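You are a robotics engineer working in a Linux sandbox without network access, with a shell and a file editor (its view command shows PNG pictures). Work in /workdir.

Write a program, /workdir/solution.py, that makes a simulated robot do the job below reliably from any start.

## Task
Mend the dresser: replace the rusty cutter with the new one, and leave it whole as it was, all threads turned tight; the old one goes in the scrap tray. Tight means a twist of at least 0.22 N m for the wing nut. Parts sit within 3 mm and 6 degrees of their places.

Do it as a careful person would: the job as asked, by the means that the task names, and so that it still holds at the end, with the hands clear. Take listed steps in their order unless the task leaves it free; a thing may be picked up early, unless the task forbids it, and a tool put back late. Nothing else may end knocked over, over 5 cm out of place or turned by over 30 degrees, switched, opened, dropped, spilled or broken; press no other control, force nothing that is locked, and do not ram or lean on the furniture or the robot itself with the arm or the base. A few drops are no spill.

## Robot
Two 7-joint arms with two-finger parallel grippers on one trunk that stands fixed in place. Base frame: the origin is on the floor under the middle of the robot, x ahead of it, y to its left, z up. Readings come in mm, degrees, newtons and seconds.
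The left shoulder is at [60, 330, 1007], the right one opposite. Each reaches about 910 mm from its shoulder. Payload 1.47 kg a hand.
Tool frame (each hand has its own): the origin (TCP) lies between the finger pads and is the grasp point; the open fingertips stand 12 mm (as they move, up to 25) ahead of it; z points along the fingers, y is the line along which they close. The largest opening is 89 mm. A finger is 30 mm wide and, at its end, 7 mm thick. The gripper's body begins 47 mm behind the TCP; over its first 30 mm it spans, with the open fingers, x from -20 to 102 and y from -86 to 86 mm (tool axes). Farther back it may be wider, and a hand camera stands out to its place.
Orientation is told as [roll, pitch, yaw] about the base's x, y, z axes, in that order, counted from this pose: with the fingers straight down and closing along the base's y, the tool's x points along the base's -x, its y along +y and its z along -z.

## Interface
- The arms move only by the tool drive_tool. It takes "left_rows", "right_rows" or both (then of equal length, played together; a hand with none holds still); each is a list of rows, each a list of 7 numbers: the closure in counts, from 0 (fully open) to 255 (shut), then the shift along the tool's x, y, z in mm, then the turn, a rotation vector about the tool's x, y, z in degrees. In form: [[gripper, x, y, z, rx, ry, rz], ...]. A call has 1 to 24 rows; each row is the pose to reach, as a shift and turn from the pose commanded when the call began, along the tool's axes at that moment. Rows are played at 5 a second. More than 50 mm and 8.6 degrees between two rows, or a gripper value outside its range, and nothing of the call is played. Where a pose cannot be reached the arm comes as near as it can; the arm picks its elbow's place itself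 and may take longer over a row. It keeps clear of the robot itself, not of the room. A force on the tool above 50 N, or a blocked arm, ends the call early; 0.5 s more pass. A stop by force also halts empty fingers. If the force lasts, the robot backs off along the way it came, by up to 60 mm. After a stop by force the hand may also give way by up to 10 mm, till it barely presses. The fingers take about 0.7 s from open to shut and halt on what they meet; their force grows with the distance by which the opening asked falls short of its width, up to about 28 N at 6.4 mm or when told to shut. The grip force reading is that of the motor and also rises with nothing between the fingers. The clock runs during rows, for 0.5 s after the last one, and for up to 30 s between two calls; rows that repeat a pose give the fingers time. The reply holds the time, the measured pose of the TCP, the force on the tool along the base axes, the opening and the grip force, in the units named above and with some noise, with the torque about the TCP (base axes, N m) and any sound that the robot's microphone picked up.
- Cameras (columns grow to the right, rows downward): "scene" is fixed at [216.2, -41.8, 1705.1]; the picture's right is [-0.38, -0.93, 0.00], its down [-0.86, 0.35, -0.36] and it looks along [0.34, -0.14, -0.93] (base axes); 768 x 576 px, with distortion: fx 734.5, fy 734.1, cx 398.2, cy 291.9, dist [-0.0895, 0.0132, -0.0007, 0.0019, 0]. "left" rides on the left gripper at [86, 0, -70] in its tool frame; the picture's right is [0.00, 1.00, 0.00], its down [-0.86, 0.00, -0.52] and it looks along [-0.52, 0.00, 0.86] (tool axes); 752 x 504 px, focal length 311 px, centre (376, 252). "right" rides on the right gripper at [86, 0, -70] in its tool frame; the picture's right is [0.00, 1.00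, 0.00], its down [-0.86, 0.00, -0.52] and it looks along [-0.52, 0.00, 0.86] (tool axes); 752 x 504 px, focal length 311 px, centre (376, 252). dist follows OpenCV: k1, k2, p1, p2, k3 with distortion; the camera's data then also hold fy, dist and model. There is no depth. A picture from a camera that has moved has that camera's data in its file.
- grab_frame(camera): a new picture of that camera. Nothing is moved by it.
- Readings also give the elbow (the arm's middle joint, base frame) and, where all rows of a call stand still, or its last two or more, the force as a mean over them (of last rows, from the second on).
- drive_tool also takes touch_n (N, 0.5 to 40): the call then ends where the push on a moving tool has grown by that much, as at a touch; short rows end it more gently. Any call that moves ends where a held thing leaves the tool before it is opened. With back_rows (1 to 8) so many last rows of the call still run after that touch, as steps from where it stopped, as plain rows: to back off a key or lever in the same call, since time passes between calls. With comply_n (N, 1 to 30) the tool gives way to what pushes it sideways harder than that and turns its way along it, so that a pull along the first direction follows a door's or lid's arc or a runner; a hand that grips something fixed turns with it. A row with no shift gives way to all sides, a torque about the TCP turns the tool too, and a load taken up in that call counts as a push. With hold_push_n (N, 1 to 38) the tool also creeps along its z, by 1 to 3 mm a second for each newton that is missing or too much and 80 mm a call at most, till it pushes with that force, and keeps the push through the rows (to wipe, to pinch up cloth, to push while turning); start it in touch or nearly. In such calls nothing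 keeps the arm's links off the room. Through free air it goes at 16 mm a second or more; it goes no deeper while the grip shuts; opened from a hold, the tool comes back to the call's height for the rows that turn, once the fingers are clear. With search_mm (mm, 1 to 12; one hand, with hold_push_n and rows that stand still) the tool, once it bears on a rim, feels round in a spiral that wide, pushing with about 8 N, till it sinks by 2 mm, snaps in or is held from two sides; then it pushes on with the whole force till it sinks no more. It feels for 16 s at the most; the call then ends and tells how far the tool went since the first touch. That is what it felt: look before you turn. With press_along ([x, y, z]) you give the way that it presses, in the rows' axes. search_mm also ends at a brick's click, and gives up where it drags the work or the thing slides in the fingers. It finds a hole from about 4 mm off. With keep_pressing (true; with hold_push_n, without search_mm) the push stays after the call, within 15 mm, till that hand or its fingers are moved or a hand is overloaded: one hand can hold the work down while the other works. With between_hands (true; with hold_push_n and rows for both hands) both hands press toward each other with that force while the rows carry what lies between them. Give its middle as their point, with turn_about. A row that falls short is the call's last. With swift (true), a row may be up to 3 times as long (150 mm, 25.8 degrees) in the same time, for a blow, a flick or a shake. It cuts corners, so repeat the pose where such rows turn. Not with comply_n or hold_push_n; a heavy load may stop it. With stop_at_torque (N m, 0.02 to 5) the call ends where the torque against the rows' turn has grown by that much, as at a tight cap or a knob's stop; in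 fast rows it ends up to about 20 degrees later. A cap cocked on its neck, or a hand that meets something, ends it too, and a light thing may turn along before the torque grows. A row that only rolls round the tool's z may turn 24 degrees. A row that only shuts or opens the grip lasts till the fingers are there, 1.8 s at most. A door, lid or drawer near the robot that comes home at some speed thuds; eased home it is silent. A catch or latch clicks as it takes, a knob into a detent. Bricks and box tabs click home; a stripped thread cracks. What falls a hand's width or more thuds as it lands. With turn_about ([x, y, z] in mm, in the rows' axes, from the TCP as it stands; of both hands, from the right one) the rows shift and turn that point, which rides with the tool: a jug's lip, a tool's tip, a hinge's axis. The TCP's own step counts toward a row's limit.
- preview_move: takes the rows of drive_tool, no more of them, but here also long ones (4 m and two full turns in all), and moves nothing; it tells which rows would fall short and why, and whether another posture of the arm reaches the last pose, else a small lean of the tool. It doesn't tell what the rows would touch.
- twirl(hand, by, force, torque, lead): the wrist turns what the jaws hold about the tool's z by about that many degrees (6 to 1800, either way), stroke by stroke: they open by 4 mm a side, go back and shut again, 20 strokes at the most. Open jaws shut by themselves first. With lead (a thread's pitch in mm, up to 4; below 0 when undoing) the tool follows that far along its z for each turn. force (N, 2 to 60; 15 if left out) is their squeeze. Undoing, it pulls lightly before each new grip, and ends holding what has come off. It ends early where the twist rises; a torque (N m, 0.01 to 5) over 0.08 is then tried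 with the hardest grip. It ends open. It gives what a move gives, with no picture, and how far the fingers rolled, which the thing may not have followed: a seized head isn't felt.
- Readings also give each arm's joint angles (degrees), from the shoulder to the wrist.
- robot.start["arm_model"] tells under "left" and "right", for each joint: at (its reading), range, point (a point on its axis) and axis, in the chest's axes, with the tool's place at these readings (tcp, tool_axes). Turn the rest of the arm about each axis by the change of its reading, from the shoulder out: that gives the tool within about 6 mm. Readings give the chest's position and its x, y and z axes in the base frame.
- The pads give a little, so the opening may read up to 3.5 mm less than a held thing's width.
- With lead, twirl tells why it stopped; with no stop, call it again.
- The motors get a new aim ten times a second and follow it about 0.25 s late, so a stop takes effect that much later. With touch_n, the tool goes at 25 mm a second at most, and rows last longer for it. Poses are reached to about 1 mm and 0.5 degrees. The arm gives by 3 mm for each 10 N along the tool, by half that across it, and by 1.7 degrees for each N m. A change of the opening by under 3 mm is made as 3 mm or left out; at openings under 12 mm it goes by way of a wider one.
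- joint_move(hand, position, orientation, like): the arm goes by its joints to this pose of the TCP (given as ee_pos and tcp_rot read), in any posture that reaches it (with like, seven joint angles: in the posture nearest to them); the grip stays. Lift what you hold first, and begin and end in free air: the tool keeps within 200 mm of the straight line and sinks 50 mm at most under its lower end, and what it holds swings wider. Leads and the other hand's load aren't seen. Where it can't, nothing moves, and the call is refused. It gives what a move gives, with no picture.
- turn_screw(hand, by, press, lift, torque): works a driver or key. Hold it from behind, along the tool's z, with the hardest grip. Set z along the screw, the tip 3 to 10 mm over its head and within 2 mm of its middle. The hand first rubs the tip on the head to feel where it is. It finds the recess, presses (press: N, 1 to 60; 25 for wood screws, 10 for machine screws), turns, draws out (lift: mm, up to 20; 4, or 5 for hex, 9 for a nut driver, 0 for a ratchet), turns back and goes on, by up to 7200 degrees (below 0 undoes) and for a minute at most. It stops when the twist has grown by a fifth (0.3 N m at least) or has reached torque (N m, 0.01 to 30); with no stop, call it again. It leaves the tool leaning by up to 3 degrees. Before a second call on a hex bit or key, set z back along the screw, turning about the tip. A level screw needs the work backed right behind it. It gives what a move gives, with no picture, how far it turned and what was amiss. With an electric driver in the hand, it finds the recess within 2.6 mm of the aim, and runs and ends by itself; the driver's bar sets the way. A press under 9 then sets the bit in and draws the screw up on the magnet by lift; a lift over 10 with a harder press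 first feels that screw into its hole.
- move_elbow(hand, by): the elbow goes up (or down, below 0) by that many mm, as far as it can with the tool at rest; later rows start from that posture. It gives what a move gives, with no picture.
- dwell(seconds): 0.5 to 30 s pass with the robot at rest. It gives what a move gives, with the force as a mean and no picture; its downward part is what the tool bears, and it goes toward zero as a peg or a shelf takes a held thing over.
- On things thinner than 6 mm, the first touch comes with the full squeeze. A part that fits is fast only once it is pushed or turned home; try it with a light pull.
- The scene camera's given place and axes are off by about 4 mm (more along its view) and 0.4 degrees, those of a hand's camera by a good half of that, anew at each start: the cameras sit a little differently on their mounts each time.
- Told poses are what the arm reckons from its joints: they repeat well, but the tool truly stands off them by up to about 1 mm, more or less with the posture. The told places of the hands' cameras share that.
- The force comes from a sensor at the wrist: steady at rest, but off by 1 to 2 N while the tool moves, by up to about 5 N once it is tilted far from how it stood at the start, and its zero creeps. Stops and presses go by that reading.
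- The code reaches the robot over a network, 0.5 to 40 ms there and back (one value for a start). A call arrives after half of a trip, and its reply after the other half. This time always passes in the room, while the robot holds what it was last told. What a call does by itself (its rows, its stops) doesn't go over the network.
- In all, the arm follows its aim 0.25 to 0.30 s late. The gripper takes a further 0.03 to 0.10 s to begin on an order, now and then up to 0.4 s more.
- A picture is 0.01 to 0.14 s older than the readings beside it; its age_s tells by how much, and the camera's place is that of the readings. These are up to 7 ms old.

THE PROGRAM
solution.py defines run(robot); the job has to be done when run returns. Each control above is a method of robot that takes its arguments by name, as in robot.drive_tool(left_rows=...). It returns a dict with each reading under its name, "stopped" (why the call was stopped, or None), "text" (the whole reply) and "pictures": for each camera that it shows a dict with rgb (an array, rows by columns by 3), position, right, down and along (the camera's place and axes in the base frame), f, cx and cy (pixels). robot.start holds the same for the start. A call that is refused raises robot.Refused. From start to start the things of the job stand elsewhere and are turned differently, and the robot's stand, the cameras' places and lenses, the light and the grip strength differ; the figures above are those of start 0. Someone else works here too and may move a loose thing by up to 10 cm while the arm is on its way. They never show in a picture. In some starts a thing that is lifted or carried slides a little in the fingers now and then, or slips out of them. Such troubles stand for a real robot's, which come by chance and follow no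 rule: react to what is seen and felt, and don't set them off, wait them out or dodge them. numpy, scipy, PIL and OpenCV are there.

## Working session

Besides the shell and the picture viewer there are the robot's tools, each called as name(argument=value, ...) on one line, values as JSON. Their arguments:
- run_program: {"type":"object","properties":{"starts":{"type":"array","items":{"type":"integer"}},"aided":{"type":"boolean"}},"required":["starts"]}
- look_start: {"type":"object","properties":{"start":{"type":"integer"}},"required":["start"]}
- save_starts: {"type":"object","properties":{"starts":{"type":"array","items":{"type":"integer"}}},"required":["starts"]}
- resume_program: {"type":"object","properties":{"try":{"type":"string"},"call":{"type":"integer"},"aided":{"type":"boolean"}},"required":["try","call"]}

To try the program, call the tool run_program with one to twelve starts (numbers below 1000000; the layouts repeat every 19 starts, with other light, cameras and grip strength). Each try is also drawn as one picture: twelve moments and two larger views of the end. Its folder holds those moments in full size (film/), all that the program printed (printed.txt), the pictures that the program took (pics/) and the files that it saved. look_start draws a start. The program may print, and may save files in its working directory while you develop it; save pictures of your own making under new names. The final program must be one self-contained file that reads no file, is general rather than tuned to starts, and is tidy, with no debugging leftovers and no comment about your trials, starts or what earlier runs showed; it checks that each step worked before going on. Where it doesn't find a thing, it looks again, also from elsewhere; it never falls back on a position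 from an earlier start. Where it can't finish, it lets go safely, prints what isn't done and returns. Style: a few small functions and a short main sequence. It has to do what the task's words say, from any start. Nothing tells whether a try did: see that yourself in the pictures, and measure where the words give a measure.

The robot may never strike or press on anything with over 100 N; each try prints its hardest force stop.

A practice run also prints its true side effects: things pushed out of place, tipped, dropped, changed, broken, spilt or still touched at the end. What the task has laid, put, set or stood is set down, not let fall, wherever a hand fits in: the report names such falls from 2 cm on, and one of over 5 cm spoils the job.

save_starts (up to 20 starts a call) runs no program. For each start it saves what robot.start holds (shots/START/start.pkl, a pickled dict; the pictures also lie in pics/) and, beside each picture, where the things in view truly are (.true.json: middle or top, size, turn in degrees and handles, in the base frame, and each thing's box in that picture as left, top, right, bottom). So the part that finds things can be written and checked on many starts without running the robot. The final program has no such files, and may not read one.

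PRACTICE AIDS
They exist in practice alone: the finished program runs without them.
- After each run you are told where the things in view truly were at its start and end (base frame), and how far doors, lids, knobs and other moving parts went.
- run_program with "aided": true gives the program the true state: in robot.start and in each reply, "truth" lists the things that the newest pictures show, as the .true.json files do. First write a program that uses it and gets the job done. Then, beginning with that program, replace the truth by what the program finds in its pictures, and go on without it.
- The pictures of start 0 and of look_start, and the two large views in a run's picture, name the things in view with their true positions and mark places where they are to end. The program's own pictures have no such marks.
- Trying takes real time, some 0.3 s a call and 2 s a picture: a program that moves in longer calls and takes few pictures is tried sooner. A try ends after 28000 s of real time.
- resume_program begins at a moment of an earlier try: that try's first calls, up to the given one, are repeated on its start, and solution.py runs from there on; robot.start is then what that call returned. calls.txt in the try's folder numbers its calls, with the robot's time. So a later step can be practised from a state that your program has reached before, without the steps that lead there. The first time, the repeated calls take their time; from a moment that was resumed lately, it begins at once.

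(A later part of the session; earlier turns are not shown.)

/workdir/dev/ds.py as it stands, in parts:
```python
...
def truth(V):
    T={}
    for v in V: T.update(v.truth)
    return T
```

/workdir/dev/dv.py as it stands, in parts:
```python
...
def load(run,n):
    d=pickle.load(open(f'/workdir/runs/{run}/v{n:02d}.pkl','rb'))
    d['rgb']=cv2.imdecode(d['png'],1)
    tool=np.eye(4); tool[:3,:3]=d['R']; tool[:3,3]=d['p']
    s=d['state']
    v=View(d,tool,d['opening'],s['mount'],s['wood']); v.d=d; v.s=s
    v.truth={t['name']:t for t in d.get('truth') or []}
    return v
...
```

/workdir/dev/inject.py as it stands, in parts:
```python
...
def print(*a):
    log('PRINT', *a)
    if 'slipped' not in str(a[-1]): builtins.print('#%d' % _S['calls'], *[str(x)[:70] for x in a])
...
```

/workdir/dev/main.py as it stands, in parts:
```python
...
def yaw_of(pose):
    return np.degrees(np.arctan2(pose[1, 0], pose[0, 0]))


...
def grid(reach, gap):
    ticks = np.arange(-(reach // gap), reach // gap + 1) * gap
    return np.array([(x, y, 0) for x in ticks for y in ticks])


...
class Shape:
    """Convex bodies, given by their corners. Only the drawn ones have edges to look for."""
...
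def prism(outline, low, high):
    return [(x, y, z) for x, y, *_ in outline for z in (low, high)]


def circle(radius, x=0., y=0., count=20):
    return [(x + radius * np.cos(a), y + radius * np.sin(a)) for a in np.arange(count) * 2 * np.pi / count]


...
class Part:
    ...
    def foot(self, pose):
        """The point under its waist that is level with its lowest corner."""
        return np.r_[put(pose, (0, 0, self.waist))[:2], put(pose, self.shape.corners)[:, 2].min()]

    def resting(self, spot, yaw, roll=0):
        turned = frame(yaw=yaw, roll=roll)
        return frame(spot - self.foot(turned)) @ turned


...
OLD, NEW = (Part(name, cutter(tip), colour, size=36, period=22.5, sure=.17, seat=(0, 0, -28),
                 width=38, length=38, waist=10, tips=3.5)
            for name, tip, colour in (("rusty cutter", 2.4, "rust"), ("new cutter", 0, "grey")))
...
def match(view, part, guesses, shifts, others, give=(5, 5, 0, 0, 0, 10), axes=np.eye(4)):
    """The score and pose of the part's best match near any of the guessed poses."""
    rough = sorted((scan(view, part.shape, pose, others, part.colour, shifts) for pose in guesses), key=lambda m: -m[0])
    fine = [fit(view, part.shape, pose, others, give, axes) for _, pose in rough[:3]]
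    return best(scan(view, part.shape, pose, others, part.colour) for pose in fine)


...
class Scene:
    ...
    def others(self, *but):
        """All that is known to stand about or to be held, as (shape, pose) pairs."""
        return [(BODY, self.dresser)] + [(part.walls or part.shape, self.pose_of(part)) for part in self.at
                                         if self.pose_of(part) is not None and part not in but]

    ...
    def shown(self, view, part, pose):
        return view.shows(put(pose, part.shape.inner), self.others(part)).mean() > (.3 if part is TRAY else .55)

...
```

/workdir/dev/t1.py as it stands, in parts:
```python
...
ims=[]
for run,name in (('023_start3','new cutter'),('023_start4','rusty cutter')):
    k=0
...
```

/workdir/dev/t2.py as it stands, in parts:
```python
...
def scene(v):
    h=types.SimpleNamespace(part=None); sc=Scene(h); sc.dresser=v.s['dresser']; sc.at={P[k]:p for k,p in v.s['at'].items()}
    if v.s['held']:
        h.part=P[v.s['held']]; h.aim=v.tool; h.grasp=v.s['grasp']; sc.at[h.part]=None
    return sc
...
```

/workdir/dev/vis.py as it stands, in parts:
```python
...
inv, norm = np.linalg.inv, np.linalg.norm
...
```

View /tmp/v.png

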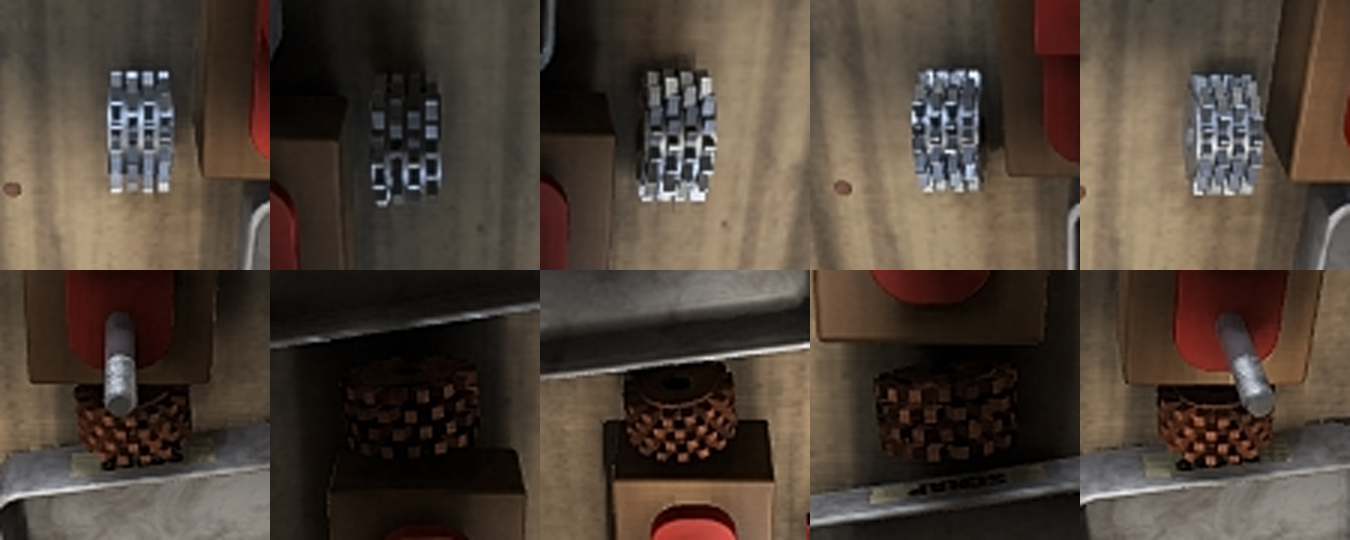

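```bash
cd /workdir/dev; cat > t3.py <<'E'
from t2 import *
import dataclasses
data=[]
for run,part,ns in (('023_start3',NEW,range(14,26)),('023_start4',OLD,range(8,20))):
    for n in ns:
        v=load(run,n); t=v.truth.get(part.name)
        if not t: continue
        sc=scene(v); c=np.array(t['centre'],float)
        if sc.shown(v,part,part.resting(np.r_[c[:2],sc.level],0,90)): data.append((v,sc,part,c,t['yaw']))
print(len(data))
for r,pitch,th in ((18,4.6,3.2),(17,4.6,3.2),(18,4.9,3.2),(18,4.6,2.8),(18,4.6,3.8),(18,5.1,3.4),(18,4.3,3.2)):
    side=Shape([prism(circle(r),10+k*pitch-th/2,10+k*pitch+th/2) for k in (-1.5,1.5,-.5,.5)],gap=2.5)
    out=[]
    for v,sc,part,c,yaw in data[::2]:
        p2=dataclasses.replace(part,shape=side)
        s,p=match(v,p2,[p2.resting(np.r_[c[:2],sc.level],y,90) for y in np.arange(0,180,7.5)],grid(8,1),sc.others(part))
        out.append('%.2f/%.0f/%.0f'%(s,norm(p2.foot(p)[:2]-c[:2]),yaw_of(p)) if p is not None else '-')
    print(r,pitch,th,*out)
E
time python3 t3.py
```

```text
24
18 4.6 3.2 0.38/2/91 0.26/2/89 0.31/5/87 0.37/2/91 0.28/2/89 0.16/5/93 0.18/8/173 0.13/6/3 0.18/8/26 0.12/8/160 0.21/7/5 0.15/5/-6
17 4.6 3.2 0.37/1/91 0.25/1/91 0.33/2/89 0.33/1/91 0.27/3/91 0.18/4/70 0.15/8/147 0.10/8/2 0.13/8/33 0.18/7/2 0.17/8/39 0.13/7/6
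18 4.9 3.2 0.44/2/90 0.29/2/90 0.31/1/90 0.40/2/90 0.33/2/89 0.19/2/88 0.13/7/160 0.14/6/4 0.18/7/31 0.11/5/-8 0.15/5/41 0.18/6/5
18 4.6 2.8 0.38/2/91 0.22/2/90 0.28/4/81 0.35/3/91 0.27/3/89 0.12/3/87 0.14/7/161 0.12/9/31 0.21/8/22 0.11/8/158 0.21/6/10 0.17/8/-4
18 4.6 3.8 0.32/2/90 0.24/3/87 0.31/2/89 0.36/2/90 0.26/2/89 0.24/2/86 0.19/8/173 0.18/6/2 0.22/7/3 0.18/6/5 0.27/7/8 0.19/4/-5
18 5.1 3.4 0.44/2/90 0.26/2/90 0.31/2/90 0.42/2/90 0.31/2/89 0.21/3/88 0.14/6/132 0.13/6/4 0.19/7/27 0.15/6/4 0.19/7/9 0.16/8/169
18 4.3 3.2 0.29/6/91 0.19/1/83 0.27/4/79 0.29/2/91 0.24/1/102 0.15/5/92 0.19/8/174 0.14/6/3 0.22/8/22 0.11/8/166 0.22/7/9 0.17/4/-4
real	1m15.959s
user	1m14.339s
sys	0m1.734s
```

```bash
cd /workdir/dev && wc -l main.py && sed -n 1,420p main.py
```

```text
1138 main.py
"""Mend the dresser: swap its rusty cutter for the new one. Lengths are in mm, angles in degrees.

The right hand does the work. Things are found by laying models of their edges on its camera's pictures.
"""
from dataclasses import dataclass
from functools import lru_cache

import cv2
import numpy as np
from numpy.linalg import inv, norm
from scipy import ndimage
from scipy.optimize import least_squares
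from scipy.spatial import ConvexHull
from scipy.spatial.transform import Rotation


class Setback(Exception):
    """A step did not work and may be tried again."""


# ---------------------------------------------------------------- poses

def frame(at=(0, 0, 0), yaw=0., pitch=0., roll=0.):
    pose = np.eye(4)
    pose[:3, :3] = Rotation.from_euler("xyz", [roll, pitch, yaw], degrees=True).as_matrix()
    pose[:3, 3] = at
    return pose


def motion(six):
    """The pose that a shift and a rotation vector lead to."""
    pose = frame(six[:3])
    pose[:3, :3] = Rotation.from_rotvec(six[3:], degrees=True).as_matrix()
    return pose


def between(start, end):
    """The shift and rotation vector from one pose to another, in the first one's axes."""
    change = inv(start) @ end
    return np.r_[change[:3, 3], Rotation.from_matrix(change[:3, :3]).as_rotvec(degrees=True)]


def steps(start, end, pace):
    """The poses along the straight way, at most pace mm and 6 degrees apart."""
    move = between(start, end)
    count = int(max(norm(move[:3]) / pace, norm(move[3:]) / 6)) + 1
    return [start @ motion(move * n / count) for n in range(1, count + 1)]


def put(pose, points):
    return np.asarray(points) @ pose[:3, :3].T + pose[:3, 3]


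def apart(one, other):
    return norm((one - other)[:3, 3])


def raised(pose, by):
    return frame((0, 0, by)) @ pose


def yaw_of(pose):
    return np.degrees(np.arctan2(pose[1, 0], pose[0, 0]))


def wrap(angle):
    return (angle + 180) % 360 - 180


def grid(reach, gap):
    ticks = np.arange(-(reach // gap), reach // gap + 1) * gap
    return np.array([(x, y, 0) for x in ticks for y in ticks])


def best(matches):
    """The (score, pose) pair with the highest score."""
    return max([(0, None), *matches], key=lambda pair: pair[0])


# ---------------------------------------------------------------- shapes

class Shape:
    """Convex bodies, given by their corners. Only the drawn ones have edges to look for."""

    def __init__(self, drawn, plain=(), gap=1.5):
        self.bodies = [np.array(body, float) for body in (*drawn, *plain)]
        hulls = [ConvexHull(body) for body in self.bodies]
        faces = [np.unique(hull.equations.round(6), axis=0) for hull in hulls]
        self.faces, self.firsts = np.vstack(faces), np.cumsum([0] + [len(f) for f in faces[:-1]])
        self.corners, self.middle = np.vstack(self.bodies), self.bodies[0].mean(0)
        self.inner = np.vstack([.7 * body + .3 * body.mean(0) for body in self.bodies[:3] if np.ptp(body[:, 2]) > 1])
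        self.edges = np.array([edge for hull in hulls[:len(drawn)] for edge in self.along(hull, gap)])

    @staticmethod
    def along(hull, gap):
        """Points along the hull's edges, each with its direction and the normals of the faces that meet there."""
        for (face, corner), other in np.ndenumerate(hull.neighbors):
            sides = hull.equations[[face, other], :3]
            if face < other and sides[0] @ sides[1] < .9999:
                a, b = hull.points[np.delete(hull.simplices[face], corner)]
                count = round(norm(b - a) / gap)
                yield from ([a + (b - a) * (n + .5) / count, (b - a) / norm(b - a), *sides] for n in range(count))

    def hides(self, eye, points):
        slope = (points - eye) @ self.faces[:, :3].T + 1e-9
        cut = -(self.faces @ np.r_[eye, 1] + .15) / slope
        enters = np.maximum.reduceat(np.where(slope < 0, cut, 0), self.firsts, 1)
        leaves = np.minimum.reduceat(np.where(slope > 0, cut, 1), self.firsts, 1)
        return (enters < leaves.clip(max=1)).any(1)

    def distance(self, points):
        return np.maximum.reduceat(points @ self.faces[:, :3].T + self.faces[:, 3], self.firsts, 1).min(1)


def prism(outline, low, high):
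    return [(x, y, z) for x, y, *_ in outline for z in (low, high)]


def circle(radius, x=0., y=0., count=20):
    return [(x + radius * np.cos(a), y + radius * np.sin(a)) for a in np.arange(count) * 2 * np.pi / count]


def oblong(back, front, half, corner=0.):
    return [p for x in (back + corner, front - corner) for y in (corner - half, half - corner)
            for p in (circle(corner, x, y) if corner else [(x, y)])]


def ring(radius, z, x=0.):
    return prism(circle(radius, x, count=12), z - .02, z + .02)


def tip_reach(opening):
    """How far the fingertips stand ahead of the TCP."""
    return np.interp(opening, [0, 22, 44, 67, 89], [24.5, 25.3, 23.8, 19.7, 12.3])


def fingers(opening):
    """The fingers and their links, in the tool frame."""
    tip, half = tip_reach(opening), opening / 2
    links = [[(half, tip), (half + 8, tip), (half, tip - 42), (half + 15, tip - 22), (half + 18, tip - 42)],
             [(half + 2, tip - 40), (half + 22, tip - 30), (15, -60), (86, -50)]]
    return [[(x, side * y, z) for y, z in link for x in (-16, 16)] for link in links for side in (-1, 1)]


@lru_cache(None)
def hand_points(opening):
    """Points along the edges of fingers, camera and wrist, in the tool frame."""
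    camera, wrist = prism(oblong(20, 102, 25), -77, -47), prism(circle(45, count=6), -280, -120)
    return Shape([*fingers(opening), camera, wrist], gap=8).edges[:, 0]


def cutter(tip):
    """A cutter whose teeth end that wide."""
    tooth = [(13, -2.4, 0), (13, 2.4, 0), (19.4 - tip / 6, tip / 2, 0), (19.4 - tip / 6, -tip / 2, 0)]
    teeth = [prism(put(frame(yaw=22.5 * n + 11.25), tooth), 16.8, 19.2) for n in range(16)]
    return Shape([prism(circle(13.4), 0, 20), ring(4.7, 20), *teeth], [prism(circle(17), 1, 16.5)], gap=2)


@dataclass(eq=False)
class Part:
    name: str
    shape: Shape
    colour: str
    size: float          # across the patch of colour that it shows
    period: float        # the turn after which it looks the same
    sure: float          # the least score of a true match
    seat: tuple = None   # its place in the dresser's frame
    width: float = 0     # between the pads in the grip that suits mounting, which closes along its y
    length: float = 0    # between the pads when they close along its x
    waist: float = 0     # the height at which it has that length
    tips: float = 0      # the fingertips' height over its foot in a grip
    rolls: tuple = ()    # the turns about its x at which it can lie on its side
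    walls: Shape = None

    def turns(self, roll=0):
        return np.arange(0, 360 if roll else self.period, 6 if self.size > 60 else 7.5)

    def roll(self, pose):
        """The way of resting that is nearest to that pose: 0 for upright."""
        return min((0, *self.rolls), key=lambda roll: abs(np.cos(np.radians(roll)) - pose[2, 2]))

    def foot(self, pose):
        """The point under its waist that is level with its lowest corner."""
        return np.r_[put(pose, (0, 0, self.waist))[:2], put(pose, self.shape.corners)[:, 2].min()]

    def resting(self, spot, yaw, roll=0):
        turned = frame(yaw=yaw, roll=roll)
        return frame(spot - self.foot(turned)) @ turned


WINGS = [[(side * r, y, z) for r, z in ((8, 2), (21, 12), (21, 20), (14, 21), (8, 10)) for y in (-2.2, 2.2)]
         for side in (-1, 1)]
NUT = Part("wing nut", Shape([prism(circle(8.5), 0, 10), *WINGS, ring(4.6, 10)]), "gold", size=24, period=180,
           sure=.3, seat=(0, 0, 0), width=17, length=42, waist=16, tips=2, rolls=(90, 121))
PLATE = Part("side plate", Shape([prism(oblong(-34, 34, 15), 0, 8), ring(4.6, 8, 18), ring(3.6, 8, -22.5)]), "red",
             size=50, period=360, sure=.45, seat=(-18, 0, -8), width=30, length=68, waist=4, tips=1.5, rolls=(90,))
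OLD, NEW = (Part(name, cutter(tip), colour, size=36, period=22.5, sure=.17, seat=(0, 0, -28),
                 width=38, length=38, waist=10, tips=3.5)
            for name, tip, colour in (("rusty cutter", 2.4, "rust"), ("new cutter", 0, "grey")))
TRAY = Part("scrap tray",
            Shape([prism(oblong(-55, 55, 50, 10), 0, 28), prism(oblong(-52.5, 52.5, 47.5, 8), 27.98, 28.02)], gap=3),
            "grey", size=100, period=180, sure=.47,
            walls=Shape([], [put(frame(yaw=yaw), prism(oblong(far - 3, far, 105 - far), 0, 28))
                             for yaw, far in ((0, 55), (90, 50), (180, 55), (270, 50))]))

# The dresser's frame lies on the stud's axis, on top of the side plate; its x points away from the handle.
STAND, STUD_TOP, THREAD_TOP, PITCH, TRAY_FLOOR = 72, 15, 7.5, 1.25, 4
POSTS = [prism(oblong(-52, -29, 15), -28, -8), prism(circle(4, count=12), -28, STUD_TOP),
         prism(circle(3, -40.5, count=10), -8, 3)]
HANDLE = [prism(oblong(-52, 16, 15, 8), -36, -28), prism(oblong(-200, -52, 13), -36, -12),
          prism(oblong(-195, 25, 24), -STAND, -36)]
BODY = Shape(POSTS, HANDLE)
WHOLE = Shape([put(frame(part.seat), body) for part in (PLATE, NUT) for body in part.shape.bodies] + POSTS,
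              HANDLE + [prism(circle(17), -28, -8)])


# ---------------------------------------------------------------- seeing

def sample(image, pixels):
    pixels = np.asarray(pixels, np.float32)
    values = cv2.remap(image, pixels.reshape(-1, pixels.shape[-2], 2), None, cv2.INTER_LINEAR)
    return values.reshape(pixels.shape[:-1] + image.shape[2:])


def ramp(value, zero, one):
    return np.clip((value - zero) / (one - zero), 0, 1).astype(np.float32)


def doubled(normals):
    """Directions at twice their angle, so that an edge's two sides count alike."""
    return np.c_[normals[:, 0] ** 2 - normals[:, 1] ** 2, 2 * normals[:, 0] * normals[:, 1]]


class View:
    """A picture from the hand's camera. All views share mount, which corrects its told place, and the wood's tint."""

    def __init__(self, picture, tool, opening, mount, wood):
        self.tool, self.mount, self.wood, self.masks = tool, mount, wood, {}
        self.fingers = (Shape([], fingers(opening)), tool)
        self.told = np.eye(4)
        self.told[:3] = np.array([picture[key] for key in ("right", "down", "along", "position")]).T
        self.lens = np.array([[picture["f"], 0, picture["cx"] - .5],
                              [0, picture.get("fy", picture["f"]), picture["cy"] - .5], [0, 0, 1]])
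        rgb = np.asarray(picture["rgb"], np.float32)
        if np.any(picture.get("dist")):
            rgb = cv2.undistort(rgb, self.lens, np.array(picture["dist"], float))
        rgb = cv2.GaussianBlur(rgb, (0, 0), .6)
        self.light, self.tint = rgb.mean(2), np.log((rgb[..., [0, 2]] + 4) / (rgb[..., [1]] + 4))
        layers = np.dstack([np.log(self.light + 15), cv2.GaussianBlur(self.tint, (0, 0), .6)])
        dx, dy = (cv2.Scharr(layers, -1, *order) / 32 for order in ((1, 0), (0, 1)))
        self.edges = np.dstack([(dx * dx - dy * dy).sum(2), (2 * dx * dy).sum(2)])
        self.lines = self.edges / ((dx * dx + dy * dy).sum(2, keepdims=True) + .04 ** 2)

    @property
    def camera(self):
        return self.told @ motion(self.mount)

    def pixels(self, points):
        rays = put(inv(self.camera), points) @ self.lens.T
        return rays[..., :2] / rays[..., 2:].clip(min=1)

    def on_level(self, pixel, z):
        camera = self.camera
        ray = camera[:3, :3] @ inv(self.lens) @ np.r_[pixel, 1]
        return camera[:3, 3] + ray * (z - camera[2, 3]) / min(ray[2], -1e-3)

    def colour(self, name):
        """How much each pixel looks like that colour, from 0 to 1."""
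        key = name, *self.wood
        if key not in self.masks:
            red, blue = np.moveaxis(self.tint - self.wood, 2, 0)
            warm = red + .6 * blue
            limits = {"red": [(red, .3, .5), (blue, -.45, -.3)],
                      "gold": [(blue, -.25, -.45), (red, .6, .45)],
                      "rust": [(warm, .06, .16), (red, .75, .55), (blue, -.45, -.3)],
                      "grey": [(blue - red, .08, .22)],
                      "wood": [(blue - red, .2, .14), (warm, .12, .08), (blue, -.4, -.3)]}[name]
            self.masks[key] = np.prod([ramp(*limit) for limit in limits + [(self.light, 8, 20)]], 0)
        return self.masks[key]

    def shows(self, points, others):
        """Which points lie in the picture and behind neither the fingers nor the other (shape, pose) pairs."""
        pixels, eye = self.pixels(points), self.camera[:3, 3]
        shown = np.all((pixels > 4) & (pixels < np.array(self.light.shape[::-1]) - 8), 1)
        for shape, pose in [self.fingers, *others]:
            shown[shown] = ~shape.hides(put(inv(pose), eye), put(inv(pose), points[shown]))
        return shown

    def outline(self, shape, pose, others):
        """Points on a thing's visible edges, with their pixels and their normals in the picture."""
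        front = (shape.edges[:, 2:] * (put(inv(pose), self.camera[:3, 3]) - shape.edges[:, :1])).sum(2) > 0
        sharp = (shape.edges[:, 2] * shape.edges[:, 3]).sum(1) < .5
        edges = shape.edges[(front[:, 0] != front[:, 1]) | (front[:, 0] & sharp)]
        edges = edges[self.shows(put(pose, edges[:, 0]), [(shape, pose), *others])]
        points = put(pose, edges[:, 0])
        pixels = self.pixels(points)
        along = self.pixels(put(pose, edges[:, 0] + .1 * edges[:, 1])) - pixels
        return points, pixels, along[:, ::-1] * [1, -1] / (norm(along, axis=1, keepdims=True) + 1e-9)

    def uncovered(self, others=()):
        """The mask of pixels in which neither the fingers nor the other things stand."""
        mask = np.ones(self.light.shape, np.uint8)
        for shape, pose in [self.fingers, *others]:
            for body in shape.bodies:
                corners = self.pixels(put(pose, body)).clip(-9e3, 9e3).astype(np.int32)
                cv2.fillConvexPoly(mask, cv2.convexHull(corners), 0)
        return cv2.erode(mask, np.ones((7, 7), np.uint8))


def blobs(mask, size):
    """The pixels at which the mask has patches of about that size, the clearest first."""
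    blob = cv2.GaussianBlur(mask, (0, 0), size / 3) - cv2.GaussianBlur(mask, (0, 0), size / 1.5)
    rows, columns = np.nonzero((blob >= ndimage.maximum_filter(blob, int(size))) & (blob > .02))
    return np.c_[columns, rows][np.argsort(-blob[rows, columns])]


def scan(view, shape, pose, others=(), colour=None, shifts=np.zeros((1, 3))):
    """The score and pose of the shift at which a thing's edges and colour match the view best."""
    points, pixels, normals = view.outline(shape, pose, others)
    if len(points) < 30:
        return -1., pose
    some, middle = np.linspace(0, len(points) - 1, 150).astype(int), points.mean(0)
    moves = (view.pixels(middle + shifts) - view.pixels(middle))[:, None]
    score = (sample(view.lines, pixels[some] + moves) * doubled(normals[some])).sum(2).mean(1)
    if colour:
        inner = put(pose, shape.inner)
        inner = inner[view.shows(inner, others)]
        score += .5 * (sample(view.colour(colour), view.pixels(inner) + moves).mean(1) if len(inner) else 0) - .5
    return score.max(), frame(shifts[score.argmax()]) @ pose


def edge_misses(view, pixels, normals, width):
    """How far the picture's nearest edge lies from each pixel along its normal, and what weight that has."""
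    offsets = np.linspace(-2.5, 2.5, 21) * width
    edge = sample(view.edges, pixels[:, None] + offsets[:, None] * normals[:, None]) * doubled(normals)[:, None]
    pull = edge.sum(2).clip(min=0) ** 1.5 * np.exp(-(offsets / width) ** 2) + 1e-12
    miss, strength = pull @ offsets / pull.sum(1), pull.max(1) ** (2 / 3)
    return miss, strength / (strength + .05 ** 2) / (width ** 2 + 4 * miss ** 2)


def fit(view, shape, pose, others, give, axes=np.eye(4)):
    """Shift and turn a thing till its edges lie on the view's; give is its leeway along and about the axes."""
    pivot = axes.copy()
    pivot[:3, 3] = put(pose, shape.middle)
    firmness, change, now = (np.array(give) + 1e-6) ** -2., np.zeros(6), pose
    for width in np.r_[np.geomspace(2.5, .9, 8), .9, .9]:
        points, pixels, normals = view.outline(shape, now, others)
        if len(points) < 30:
            break
        miss, weight = edge_misses(view, pixels, normals, width)
        slope = np.stack([((view.pixels(points + d / 10) - pixels) * normals).sum(1) * 10 for d in np.eye(3)], 1)
        rows = np.hstack([slope @ axes[:3, :3], np.radians(np.cross(points - pivot[:3, 3], slope)) @ axes[:3, :3]])
        stiffness = rows.T * weight @ rows + np.diag(firmness)
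        change += np.linalg.solve(stiffness, rows.T @ (weight * miss) - firmness * change)
        now = pivot @ motion(change) @ inv(pivot) @ pose
    return now


def match(view, part, guesses, shifts, others, give=(5, 5, 0, 0, 0, 10), axes=np.eye(4)):
    """The score and pose of the part's best match near any of the guessed poses."""
    rough = sorted((scan(view, part.shape, pose, others, part.colour, shifts) for pose in guesses), key=lambda m: -m[0])
    fine = [fit(view, part.shape, pose, others, give, axes) for _, pose in rough[:3]]
    return best(scan(view, part.shape, pose, others, part.colour) for pose in fine)


def guess_dresser(views):
    """The score and pose at which a gold nut sits on the end of a long red body in all views."""
    body = [(x, y, 0) for x in (-48, -32, -26, 12) for y in (-10, 10)]
    body += [(x, y, -13) for x in range(-195, -55, 10) for y in (-7, 7)]
    beside = [(x, y, -13) for x in range(-190, 10, 25) for y in (-36, 36)] + [(-220, 0, -13), (40, 0, 0)]
    nut = [(0, -6.5, 10), (0, 6.5, 10), (16, 0, 18), (-16, 0, 18)]
    turns, found = np.arange(0, 360, 3), []
    tests = [(np.array([put(frame(yaw=turn), points) for turn in turns]), colour, weight)
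             for points, colour, weight in ((body, "red", 1), (beside, "red", -1), (nut, "gold", .4))]
    for view in views:
        for pixel in blobs(view.colour("gold"), 30)[:10]:
            places = np.array([view.on_level(pixel, z) - [0, 0, 9] for z in view.tool[2, 3] - np.arange(60, 450, 6)])
            score = sum(weight * sample(other.colour(colour), other.pixels(places[:, None, None] + points)).mean(2)
                        for other in views for points, colour, weight in tests) / len(views)
            place, turn = np.unravel_index(score.argmax(), score.shape)
            found.append((score.max(), frame(places[place], turns[turn])))
    return best(found)


def calibrate(views, pose, height_give):
    """The dresser's pose that suits the views, with those that show it; sets the camera's mount to suit them too."""
    marks, mount, seen = np.vstack([WHOLE.bodies[0], [(-20, 0, 20), (20, 0, 20)]]), views[0].mount, {}
    for view in views:
        place = fit(view, WHOLE, scan(view, WHOLE, pose, shifts=grid(24, 1))[1], (), [9, 9, 9, 1, 1, 5])
        if scan(view, WHOLE, place)[0] > .45:
            seen[view] = view.pixels(put(place, marks))

    def misses(x):
        mount[:] = x[4:]
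        offsets = [(view.pixels(put(frame(x[:3], x[3]), marks)) - pixels).ravel() for view, pixels in seen.items()]
        return np.concatenate(offsets + [x[4:] / [2.5, 2.5, 3, .25, .25, .25], [(x[2] - pose[2, 3]) / height_give]])

    result = least_squares(misses, np.r_[pose[:3, 3], yaw_of(pose), np.zeros(6)], loss="soft_l1", f_scale=2).x
    mount[:] = result[4:]
    return frame(result[:3], result[3]), list(seen)


class Chart:
    """The bench round a point: how far each place is from anything that is not bare wood, and from anything bulky."""
    CELL, SPAN = 3, 110

    def __init__(self, views, centre):
        self.centre = centre
        cells = centre + self.CELL * grid(self.SPAN, 1).reshape(2 * self.SPAN + 1, -1, 3)
        near = norm(cells - centre, axis=2) < 150
        views[0].wood[:] = np.median(np.vstack([sample(view.tint, view.pixels(cells))[near] for view in views]), 0)
        wood = np.max([sample(view.colour("wood") * view.uncovered(), view.pixels(cells)) for view in views], 0)
        patches, _ = ndimage.label(ndimage.binary_opening(ndimage.median_filter(wood, 5) > .5, iterations=2))
        bare = patches == np.bincount(patches[near & (patches > 0)], minlength=1).argmax()
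        bulky = ndimage.grey_opening(~bare, size=(45, 45), mode="constant")
        depth = ndimage.distance_transform_edt
        self.bare, self.open = (self.CELL * (depth(free) - depth(~free)) for free in (bare, ~bulky))

    def room(self, layer, points):
        cells = (np.atleast_2d(points) - self.centre)[:, :2] / self.CELL + self.SPAN
```

```bash
cd /workdir/dev && sed -n 420,800p main.py
```

```text
        cells = (np.atleast_2d(points) - self.centre)[:, :2] / self.CELL + self.SPAN
        return ndimage.map_coordinates(layer, cells.T, order=1, cval=-99)


# ---------------------------------------------------------------- moving

SHOULDER = (60, -330)
DOWN = frame(roll=180)      # the tool with its fingers down and its camera ahead
UNTURNED = frame(pitch=180)  # the tool at the robot's orientation [0, 0, 0]


def posture(tool):
    """Joint angles near which the right arm reaches that pose with its elbow up and inward."""
    x, y = tool[:2, 3] - SHOULDER
    far, bearing = np.hypot(x, y) - 500, np.degrees(np.arctan2(y, x))
    return [bearing - 112 - .27 * far, -45 - .05 * far, 99 + .22 * far, 103 - .245 * far, 40., 71., wrist(tool)]


def wrist(tool):
    """The last joint's angle in that posture."""
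    x, y = tool[:2, 3] - SHOULDER
    return wrap(np.degrees(np.arctan2(y, x)) + .05 * np.hypot(x, y) - 50 - yaw_of(tool))


def reachable(tool):
    return abs(wrist(tool)) < 158 and 230 < norm(tool[:2, 3] - SHOULDER) < 705


class Hand:
    """One arm. aim is the pose that it was last told; part is what it holds, and grasp that part's pose in the tool."""

    def __init__(self, robot, side):
        self.robot, self.side, self.reply = robot, side, robot.start
        self.aim, self.closure, self.part, self.grasp = self.tool, 0, None, None
        self.mount, self.wood = np.zeros(6), np.float32([.15, -.2])

    def reading(self, name):
        return self.reply[f"{self.side}_{name}"]

    @property
    def tool(self):
        return frame(self.reading("ee_pos"), *self.reading("tcp_rot")[::-1]) @ UNTURNED

    @property
    def opening(self):
        return self.reading("opening")

    def look(self):
        picture = self.robot.grab_frame(camera=self.side)["pictures"][self.side]
        return View(picture, self.tool, self.opening, self.mount, self.wood)

    def check(self, may_stop=False):
        """Whether the last call was stopped; an unlooked-for stop or a lost part is a setback."""
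        stopped = self.reply["stopped"]
        if self.part and (self.opening < 5 or "left the tool" in (stopped or "")):
            raise Setback(f"the {self.part.name} slipped from the fingers")
        if stopped and not may_stop:
            raise Setback(stopped)
        return bool(stopped)

    def play(self, moves, **how):
        """Play shifts and turns along the tool's axes as rows; tells whether a touch or a twist ended them early."""
        rows = [[self.closure, *map(float, move)] for move in moves]
        self.reply = self.robot.drive_tool(**{f"{self.side}_rows": rows}, **how)
        way = np.linspace([np.zeros(6), *moves[:-1]], moves, 60).reshape(-1, 6)
        nearest = way[norm(way - between(self.aim, self.tool), axis=1).argmin()]
        self.aim = self.aim @ motion(nearest if self.reply["stopped"] else moves[-1])
        if "hold_push_n" in how:
            self.aim = self.tool
        return self.check(may_stop=bool(how))

    def follow(self, poses, **how):
        return any(self.play([between(self.aim, pose) for pose in poses[n:n + 24]], **how)
                   for n in range(0, len(poses), 24))

    def line(self, goal, pace, **how):
        return self.follow(steps(self.aim, goal, pace), **how)

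    def meets(self, goal, pace, push):
        """Go straight to the goal; tells whether something stood in the way, that is, was touched there twice."""
        for attempt in range(5):
            start = self.aim
            if not self.line(goal, pace, touch_n=push):
                return False
            if attempt and apart(start, self.aim) < 1.5:
                break
        return True

    def roll(self, by, rise=0., pace=22, rests=0, **how):
        move = np.array([0, 0, -rise, 0, 0, -by])
        return self.play([*np.linspace(0 * move, move, int(abs(by) // pace) + 2)[1:], *[move] * rests], **how)

    def travel(self, goal):
        orientation = Rotation.from_matrix((goal @ UNTURNED)[:3, :3]).as_euler("xyz", degrees=True)
        try:
            self.reply = self.robot.joint_move(hand=self.side, position=goal[:3, 3].tolist(),
                                               orientation=orientation.tolist(), like=list(map(float, posture(goal))))
        except self.robot.Refused:
            self.line(goal, 25)
        self.aim = goal if norm(between(self.tool, goal)) < 4 else self.tool
        self.check()

    def jaws(self, opening):
        closure = float(np.clip(255 * (1 - opening / 88.8), 0, 255))
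        if closure != self.closure:
            self.closure, self.part = closure, None
            self.play(np.zeros((2, 6)))


# ---------------------------------------------------------------- what is known of the bench

class Scene:
    """The dresser's pose, the bench's height and chart, each part's pose (None if lost) and where it was lost."""

    def __init__(self, hand):
        self.hand, self.dresser, self.chart = hand, None, None
        self.at, self.lost, self.snags = {}, {}, []

    @property
    def level(self):
        return self.dresser[2, 3] - STAND

    def pose_of(self, part):
        return self.hand.aim @ self.hand.grasp if part is self.hand.part else self.at[part]

    def others(self, *but):
        """All that is known to stand about or to be held, as (shape, pose) pairs."""
        return [(BODY, self.dresser)] + [(part.walls or part.shape, self.pose_of(part)) for part in self.at
                                         if self.pose_of(part) is not None and part not in but]

    def seat(self, part):
        return self.dresser @ frame(part.seat)

    def on_stud(self, part):
        if part is TRAY or self.pose_of(part) is None:
            return False
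        x, y, z = put(inv(self.dresser) @ self.pose_of(part), [-part.seat[0], 0, 0])
        return np.hypot(x, y) < 4 and z < STUD_TOP - 1

    def in_tray(self, point):
        return self.at[TRAY] is not None and np.all(abs(put(inv(self.at[TRAY]), point)[:2]) < (50, 45))

    def across(self):
        """The two tool poses at the stud that grip across the dresser; screwing on turns from the first one."""
        return sorted((self.dresser @ frame(yaw=yaw) @ DOWN for yaw in (0, 180)), key=wrist)

    def lose(self, part):
        self.lost[part], self.at[part] = part.foot(self.pose_of(part)), None

    # ---- finding

    def align(self, view):
        """Take the dresser's place anew from a close view, since the arm's reckoning varies with its posture."""
        others = self.others()[1:]
        _, pose = scan(view, BODY, self.dresser, others, shifts=grid(3, .5))
        pose = fit(view, BODY, pose, others, (2, 2, 0, 0, 0, .3))
        if scan(view, BODY, pose, others)[0] > .68:
            self.dresser = pose

    def shown(self, view, part, pose):
        return view.shows(put(pose, part.shape.inner), self.others(part)).mean() > (.3 if part is TRAY else .55)

    def match_near(self, view, part, spot):
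        """The part's best match near a spot on the bench; one that was lost may have fallen on its side."""
        spot = np.r_[spot[:2], self.level + TRAY_FLOOR * (part is not TRAY and self.in_tray(spot))]
        shifts = grid(.3 * part.size, max(1, part.size / 40))
        return best(match(view, part, [part.resting(spot, yaw, roll) for yaw in part.turns(roll)], shifts,
                          self.others(part)) for roll in (0, *part.rolls * (part in self.lost)))

    def match_on_stud(self, view, part):
        place = frame((*part.seat[:2], THREAD_TOP if part is NUT else part.seat[2]))
        guesses = [self.dresser @ frame(yaw=yaw) @ place for yaw in part.turns()]
        return match(view, part, guesses, grid(2, 1), self.others(part))

    def detect(self, view, part):
        """The part's best match anywhere in the view."""
        size = .85 * part.size * view.lens[0, 0] / (view.camera[2, 3] - self.level)
        pixels = blobs(view.colour(part.colour) * view.uncovered(self.others(part)), size)
        spots = [view.on_level(pixel, self.level + part.shape.middle[2]) for pixel in pixels]
        spots = [spot for spot in spots if self.chart.room(self.chart.open, spot) > 5]
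        found = [self.match_near(view, part, spot) for spot in spots[:4]]
        found = [(score, pose) for score, pose in found if score > 0 and self.shown(view, part, pose)
                 and self.chart.room(self.chart.open, pose[:3, 3]) > 5]
        if part.seat and part in self.lost:
            found.append(self.match_on_stud(view, part))
        return best(found)

    def track(self, view, part):
        """The part's best match near its known pose."""
        pose = self.at[part]
        if part in self.lost:
            return self.match_near(view, part, part.foot(pose))
        guesses = [part.resting(part.foot(pose), yaw_of(pose) + yaw, part.roll(pose)) for yaw in (-7.5, 0, 7.5)]
        return match(view, part, guesses, grid(5, 1), self.others(part))

    def observe(self, view=None, parts=None):
        """Bring the places of the parts (of all loose ones, if none are named) up to date; gives those seen."""
        view, seen = view or self.hand.look(), []
        for part in [p for p in self.at if not self.on_stud(p) and p is not self.hand.part] if parts is None else parts:
            if self.at[part] is not None:
                if not self.shown(view, part, self.at[part]):
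                    continue
                score, pose = self.track(view, part)
                if score < part.sure:
                    self.lose(part)
            if self.at[part] is None:
                score, pose = self.detect(view, part)
            if score >= part.sure:
                self.at[part] = pose
                seen.append(part)
        return seen

    # ---- planning

    def clearance(self, points, part):
        """Each point's distance from all that is known but that part."""
        return np.min([shape.distance(put(inv(pose), points)) for shape, pose in self.others(part)], 0)

    def spots(self, gap):
        """Places on the bench round the dresser, with each one's distance from anything but the held part."""
        spots = put(self.dresser @ frame((-60, 0, -STAND)), grid(160, gap))
        rooms = [self.clearance(spots + [0, 0, 5], self.hand.part), self.chart.room(self.chart.bare, spots)]
        return spots, np.min(rooms + [norm((spots - snag[:3, 3])[:, :2], axis=1) for snag in self.snags], 0)

    def free_spot(self):
        """A place on the bare bench well away from everything, near the dresser and the robot if possible."""
        spots, room = self.spots(10)
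        near, far = norm(spots - self.dresser[:3, 3], axis=1), norm(spots[:, :2] - SHOULDER, axis=1)
        return spots[np.argmax(room.clip(max=75) - .08 * near - .1 * far - (far - 640).clip(min=0))]

    def merit(self, tool, opening, part):
        """How well the hand fits in at that pose: below 0 where it would meet something, or did so before."""
        if not reachable(tool):
            return -99
        points = put(tool, hand_points(round(opening)))
        hard = self.clearance(points, part).min()
        soft = (self.chart.room(self.chart.open, points) + .25 * (points[:, 2] - self.level)).min()
        snags = sum(norm(between(snag, tool)[[0, 1, 5]]) < 20 for snag in self.snags)
        turn = abs(wrist(tool) - wrist(self.hand.aim))
        return min(hard, soft, 10) - 1 + min(soft, 30) / 30 - 10 * snags - turn / 300

    def choose_grip(self, part, pose):
        """The tool pose, the opening to come down with, the width between the pads and whether it suits mounting."""
        options, lies = [], part.roll(pose)
        for yaw in (90, 270) if lies else range(0, 360, 15 if part.width == part.length else 90):
            width = part.length if yaw % 180 else part.width
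            direct = width == part.width and not lies
            tool = frame(part.foot(pose), yaw_of(pose) + yaw) @ DOWN
            tool = raised(tool, (part.tips if direct else 1.5) + tip_reach(width))
            for opening in (width + 16, width + 6):
                merit = self.merit(tool, opening, part)
                merit += (merit > 0) * (10 * direct + (opening - width) / 4)
                options.append((merit, (tool, opening, width, direct)))
        return max(options, key=lambda option: option[0])[1]

    def placing(self, spot, yaws=range(0, 360, 15)):
        """The roomiest tool pose, with any of these yaws to the dresser, that has the held part rest on the spot."""
        hand = self.hand
        tools = [frame(spot, yaw_of(self.dresser) + yaw) @ DOWN for yaw in yaws]
        tools = [frame(spot - hand.part.foot(tool @ hand.grasp)) @ tool for tool in tools]
        return max(tools, key=lambda tool: self.merit(tool, hand.opening + 12, hand.part))

    def headroom(self, tool, margin):
        """The lowest pose over that one at which the hand and its load keep that far from everything."""
        part, grasp = self.hand.part, self.hand.grasp
        load = put(grasp, np.vstack([part.shape.edges[::2, 0], part.shape.inner]))
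        points = np.vstack([hand_points(round(self.hand.opening)), load])
        tool = raised(tool, self.level + LOW - part.foot(tool @ grasp)[2])
        while (gap := self.clearance(put(tool, points), part).min()) < margin:
            tool = raised(tool, max(2, margin - gap))
        return tool

    def route(self, goal):
        """The poses by which to reach the goal: near anything bulky, the hand turns at the end that has more room."""
        start = self.hand.aim
        here, there = self.chart.room(self.chart.open, [start[:3, 3], goal[:3, 3]])
        tight, roomy = (start, goal) if here < there else (goal, start)
        return [frame(roomy[:3, 3] - tight[:3, 3]) @ tight, goal] if min(here, there) < 70 else [goal]

    def low_way(self, goal, margin):
        """Rows of poses that bring the held part over the goal as low as the things on the way allow."""
        way = [frame(self.hand.aim[:3, 3], yaw_of(self.hand.aim)) @ DOWN]
        for end in self.route(goal):
            start, turn = way[-1], wrist(way[-1]) - wrist(end)
            turn += wrap(yaw_of(end) - yaw_of(start) - turn)
            shares = np.linspace(0, 1, int(max(apart(start, end), abs(turn)) / 6) + 2)[1:]
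            way += [frame((start + (end - start) * s)[:3, 3], yaw_of(start) + turn * s) @ DOWN for s in shares]
        heights = ndimage.maximum_filter1d([self.headroom(tool, margin)[2, 3] for tool in way], 3)
        way = [raised(tool, height - tool[2, 3]) for tool, height in zip(way, heights)]
        return [pose for start, end in zip([self.hand.aim] + way, way) for pose in steps(start, end, 10)]


# ---------------------------------------------------------------- handling

HOVER, LOW, MARGIN = 135, 36, 12  # over the bench: the empty TCP, a carried part; and that part's distance from things
LEAN_BACK, LEAN_OVER = -58, 30    # how far the tool can lean either way with its fingertips on the bench


def leaning(part, pose, lean):
    """The tool pose that grips a fallen part by a corner of the fingertips, swung with it to that lean."""
    waist = put(pose, (0, 0, part.waist))
    depth = min(waist[2] - part.foot(pose)[2] - 1.2, 7)
    corner = frame(pitch=lean - LEAN_BACK) @ frame((.4 * depth, 0, -depth), pitch=LEAN_BACK)
    return frame(waist, yaw_of(pose) + 90) @ corner @ DOWN @ frame((15, 0, -tip_reach(part.length)))


class Handler(Scene):
    """Moves the hand about the scene, and the parts with it."""

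    def rise(self, pace=20):
        height = self.level + HOVER - self.hand.aim[2, 3]
        if height > 6:
            self.hand.line(raised(self.hand.aim, height), pace)

    def go(self, tool, height=HOVER):
        """Travel to that height over a pose."""
        self.rise()
        for goal in self.route(raised(tool, self.level + height - tool[2, 3])):
            if norm(between(self.hand.aim, goal)) > .5:
                self.hand.travel(goal)

    def carry(self, tool):
        """Bring the held part over a pose, low and slowly; after a touch, go on higher up."""
        hand = self.hand
        for margin in (MARGIN, 2 * MARGIN, 4 * MARGIN):
            hand.line(self.headroom(hand.aim, margin), 5)
            if not hand.follow(self.low_way(tool, margin), touch_n=6):
                return
        raise Setback(f"something is in the way of the {hand.part.name}")

    def snagged(self):
        self.snags.append(self.hand.aim)
        return Setback("something is under the hand")

    def lower(self, goal):
        if self.hand.meets(goal, 5, push=6):
            raise self.snagged()

    def locate(self, part):
        """The part's pose; if that is not known, look for it from several sides, first where it was lost."""
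        last = self.lost.get(part, self.dresser[:3, 3])
        spots = self.dresser[:3, 3] - (55, 0, 0) + grid(110, 110) * (.5, 1, 1)
        for spot in sorted(spots, key=lambda spot: norm(spot - last))[:6]:
            for side in sorted(self.across(), key=lambda side: abs(wrist(side) - wrist(self.hand.aim))):
                tool = frame(spot, yaw_of(side)) @ DOWN @ frame((40, 0, 0))
                if self.at[part] is None and reachable(tool):
                    self.go(tool, 210)
                    self.hand.jaws(0 if self.hand.part else 89)
                    self.observe()
        if self.at[part] is None:
            raise Setback(f"the {part.name} is not in sight")
        return self.at[part]

    def approach(self, part, move):
        """Move up to the part's pose till it is seen to stay put."""
        for _ in range(5):
            pose = self.locate(part)
            move(pose)
            if self.on_stud(part) or part in self.observe() and apart(self.at[part], pose) < 12:
                return self.at[part]
        raise Setback(f"the {part.name} does not stay in sight")

    def grip(self, part, width):
        hand, pose = self.hand, self.at[part]
        if not self.on_stud(part):
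            self.observe(parts=[part])
            if self.at[part] is None or apart(self.at[part], pose) > 4:
                raise Setback(f"the {part.name} is no longer between the fingers")
        hand.jaws(0)
        if not -4 < hand.opening - width < 3:
            hand.jaws(max(width, hand.opening) + 12)
            self.lose(part)
            raise Setback(f"the fingers did not close on the {part.name}")
        hand.part, hand.grasp = part, inv(hand.aim) @ self.at[part]
        self.lost.pop(part, None)

    def let_go(self, margin):
        hand = self.hand
        self.at[hand.part] = self.pose_of(hand.part)
        hand.jaws(hand.opening + 2 * margin)
```

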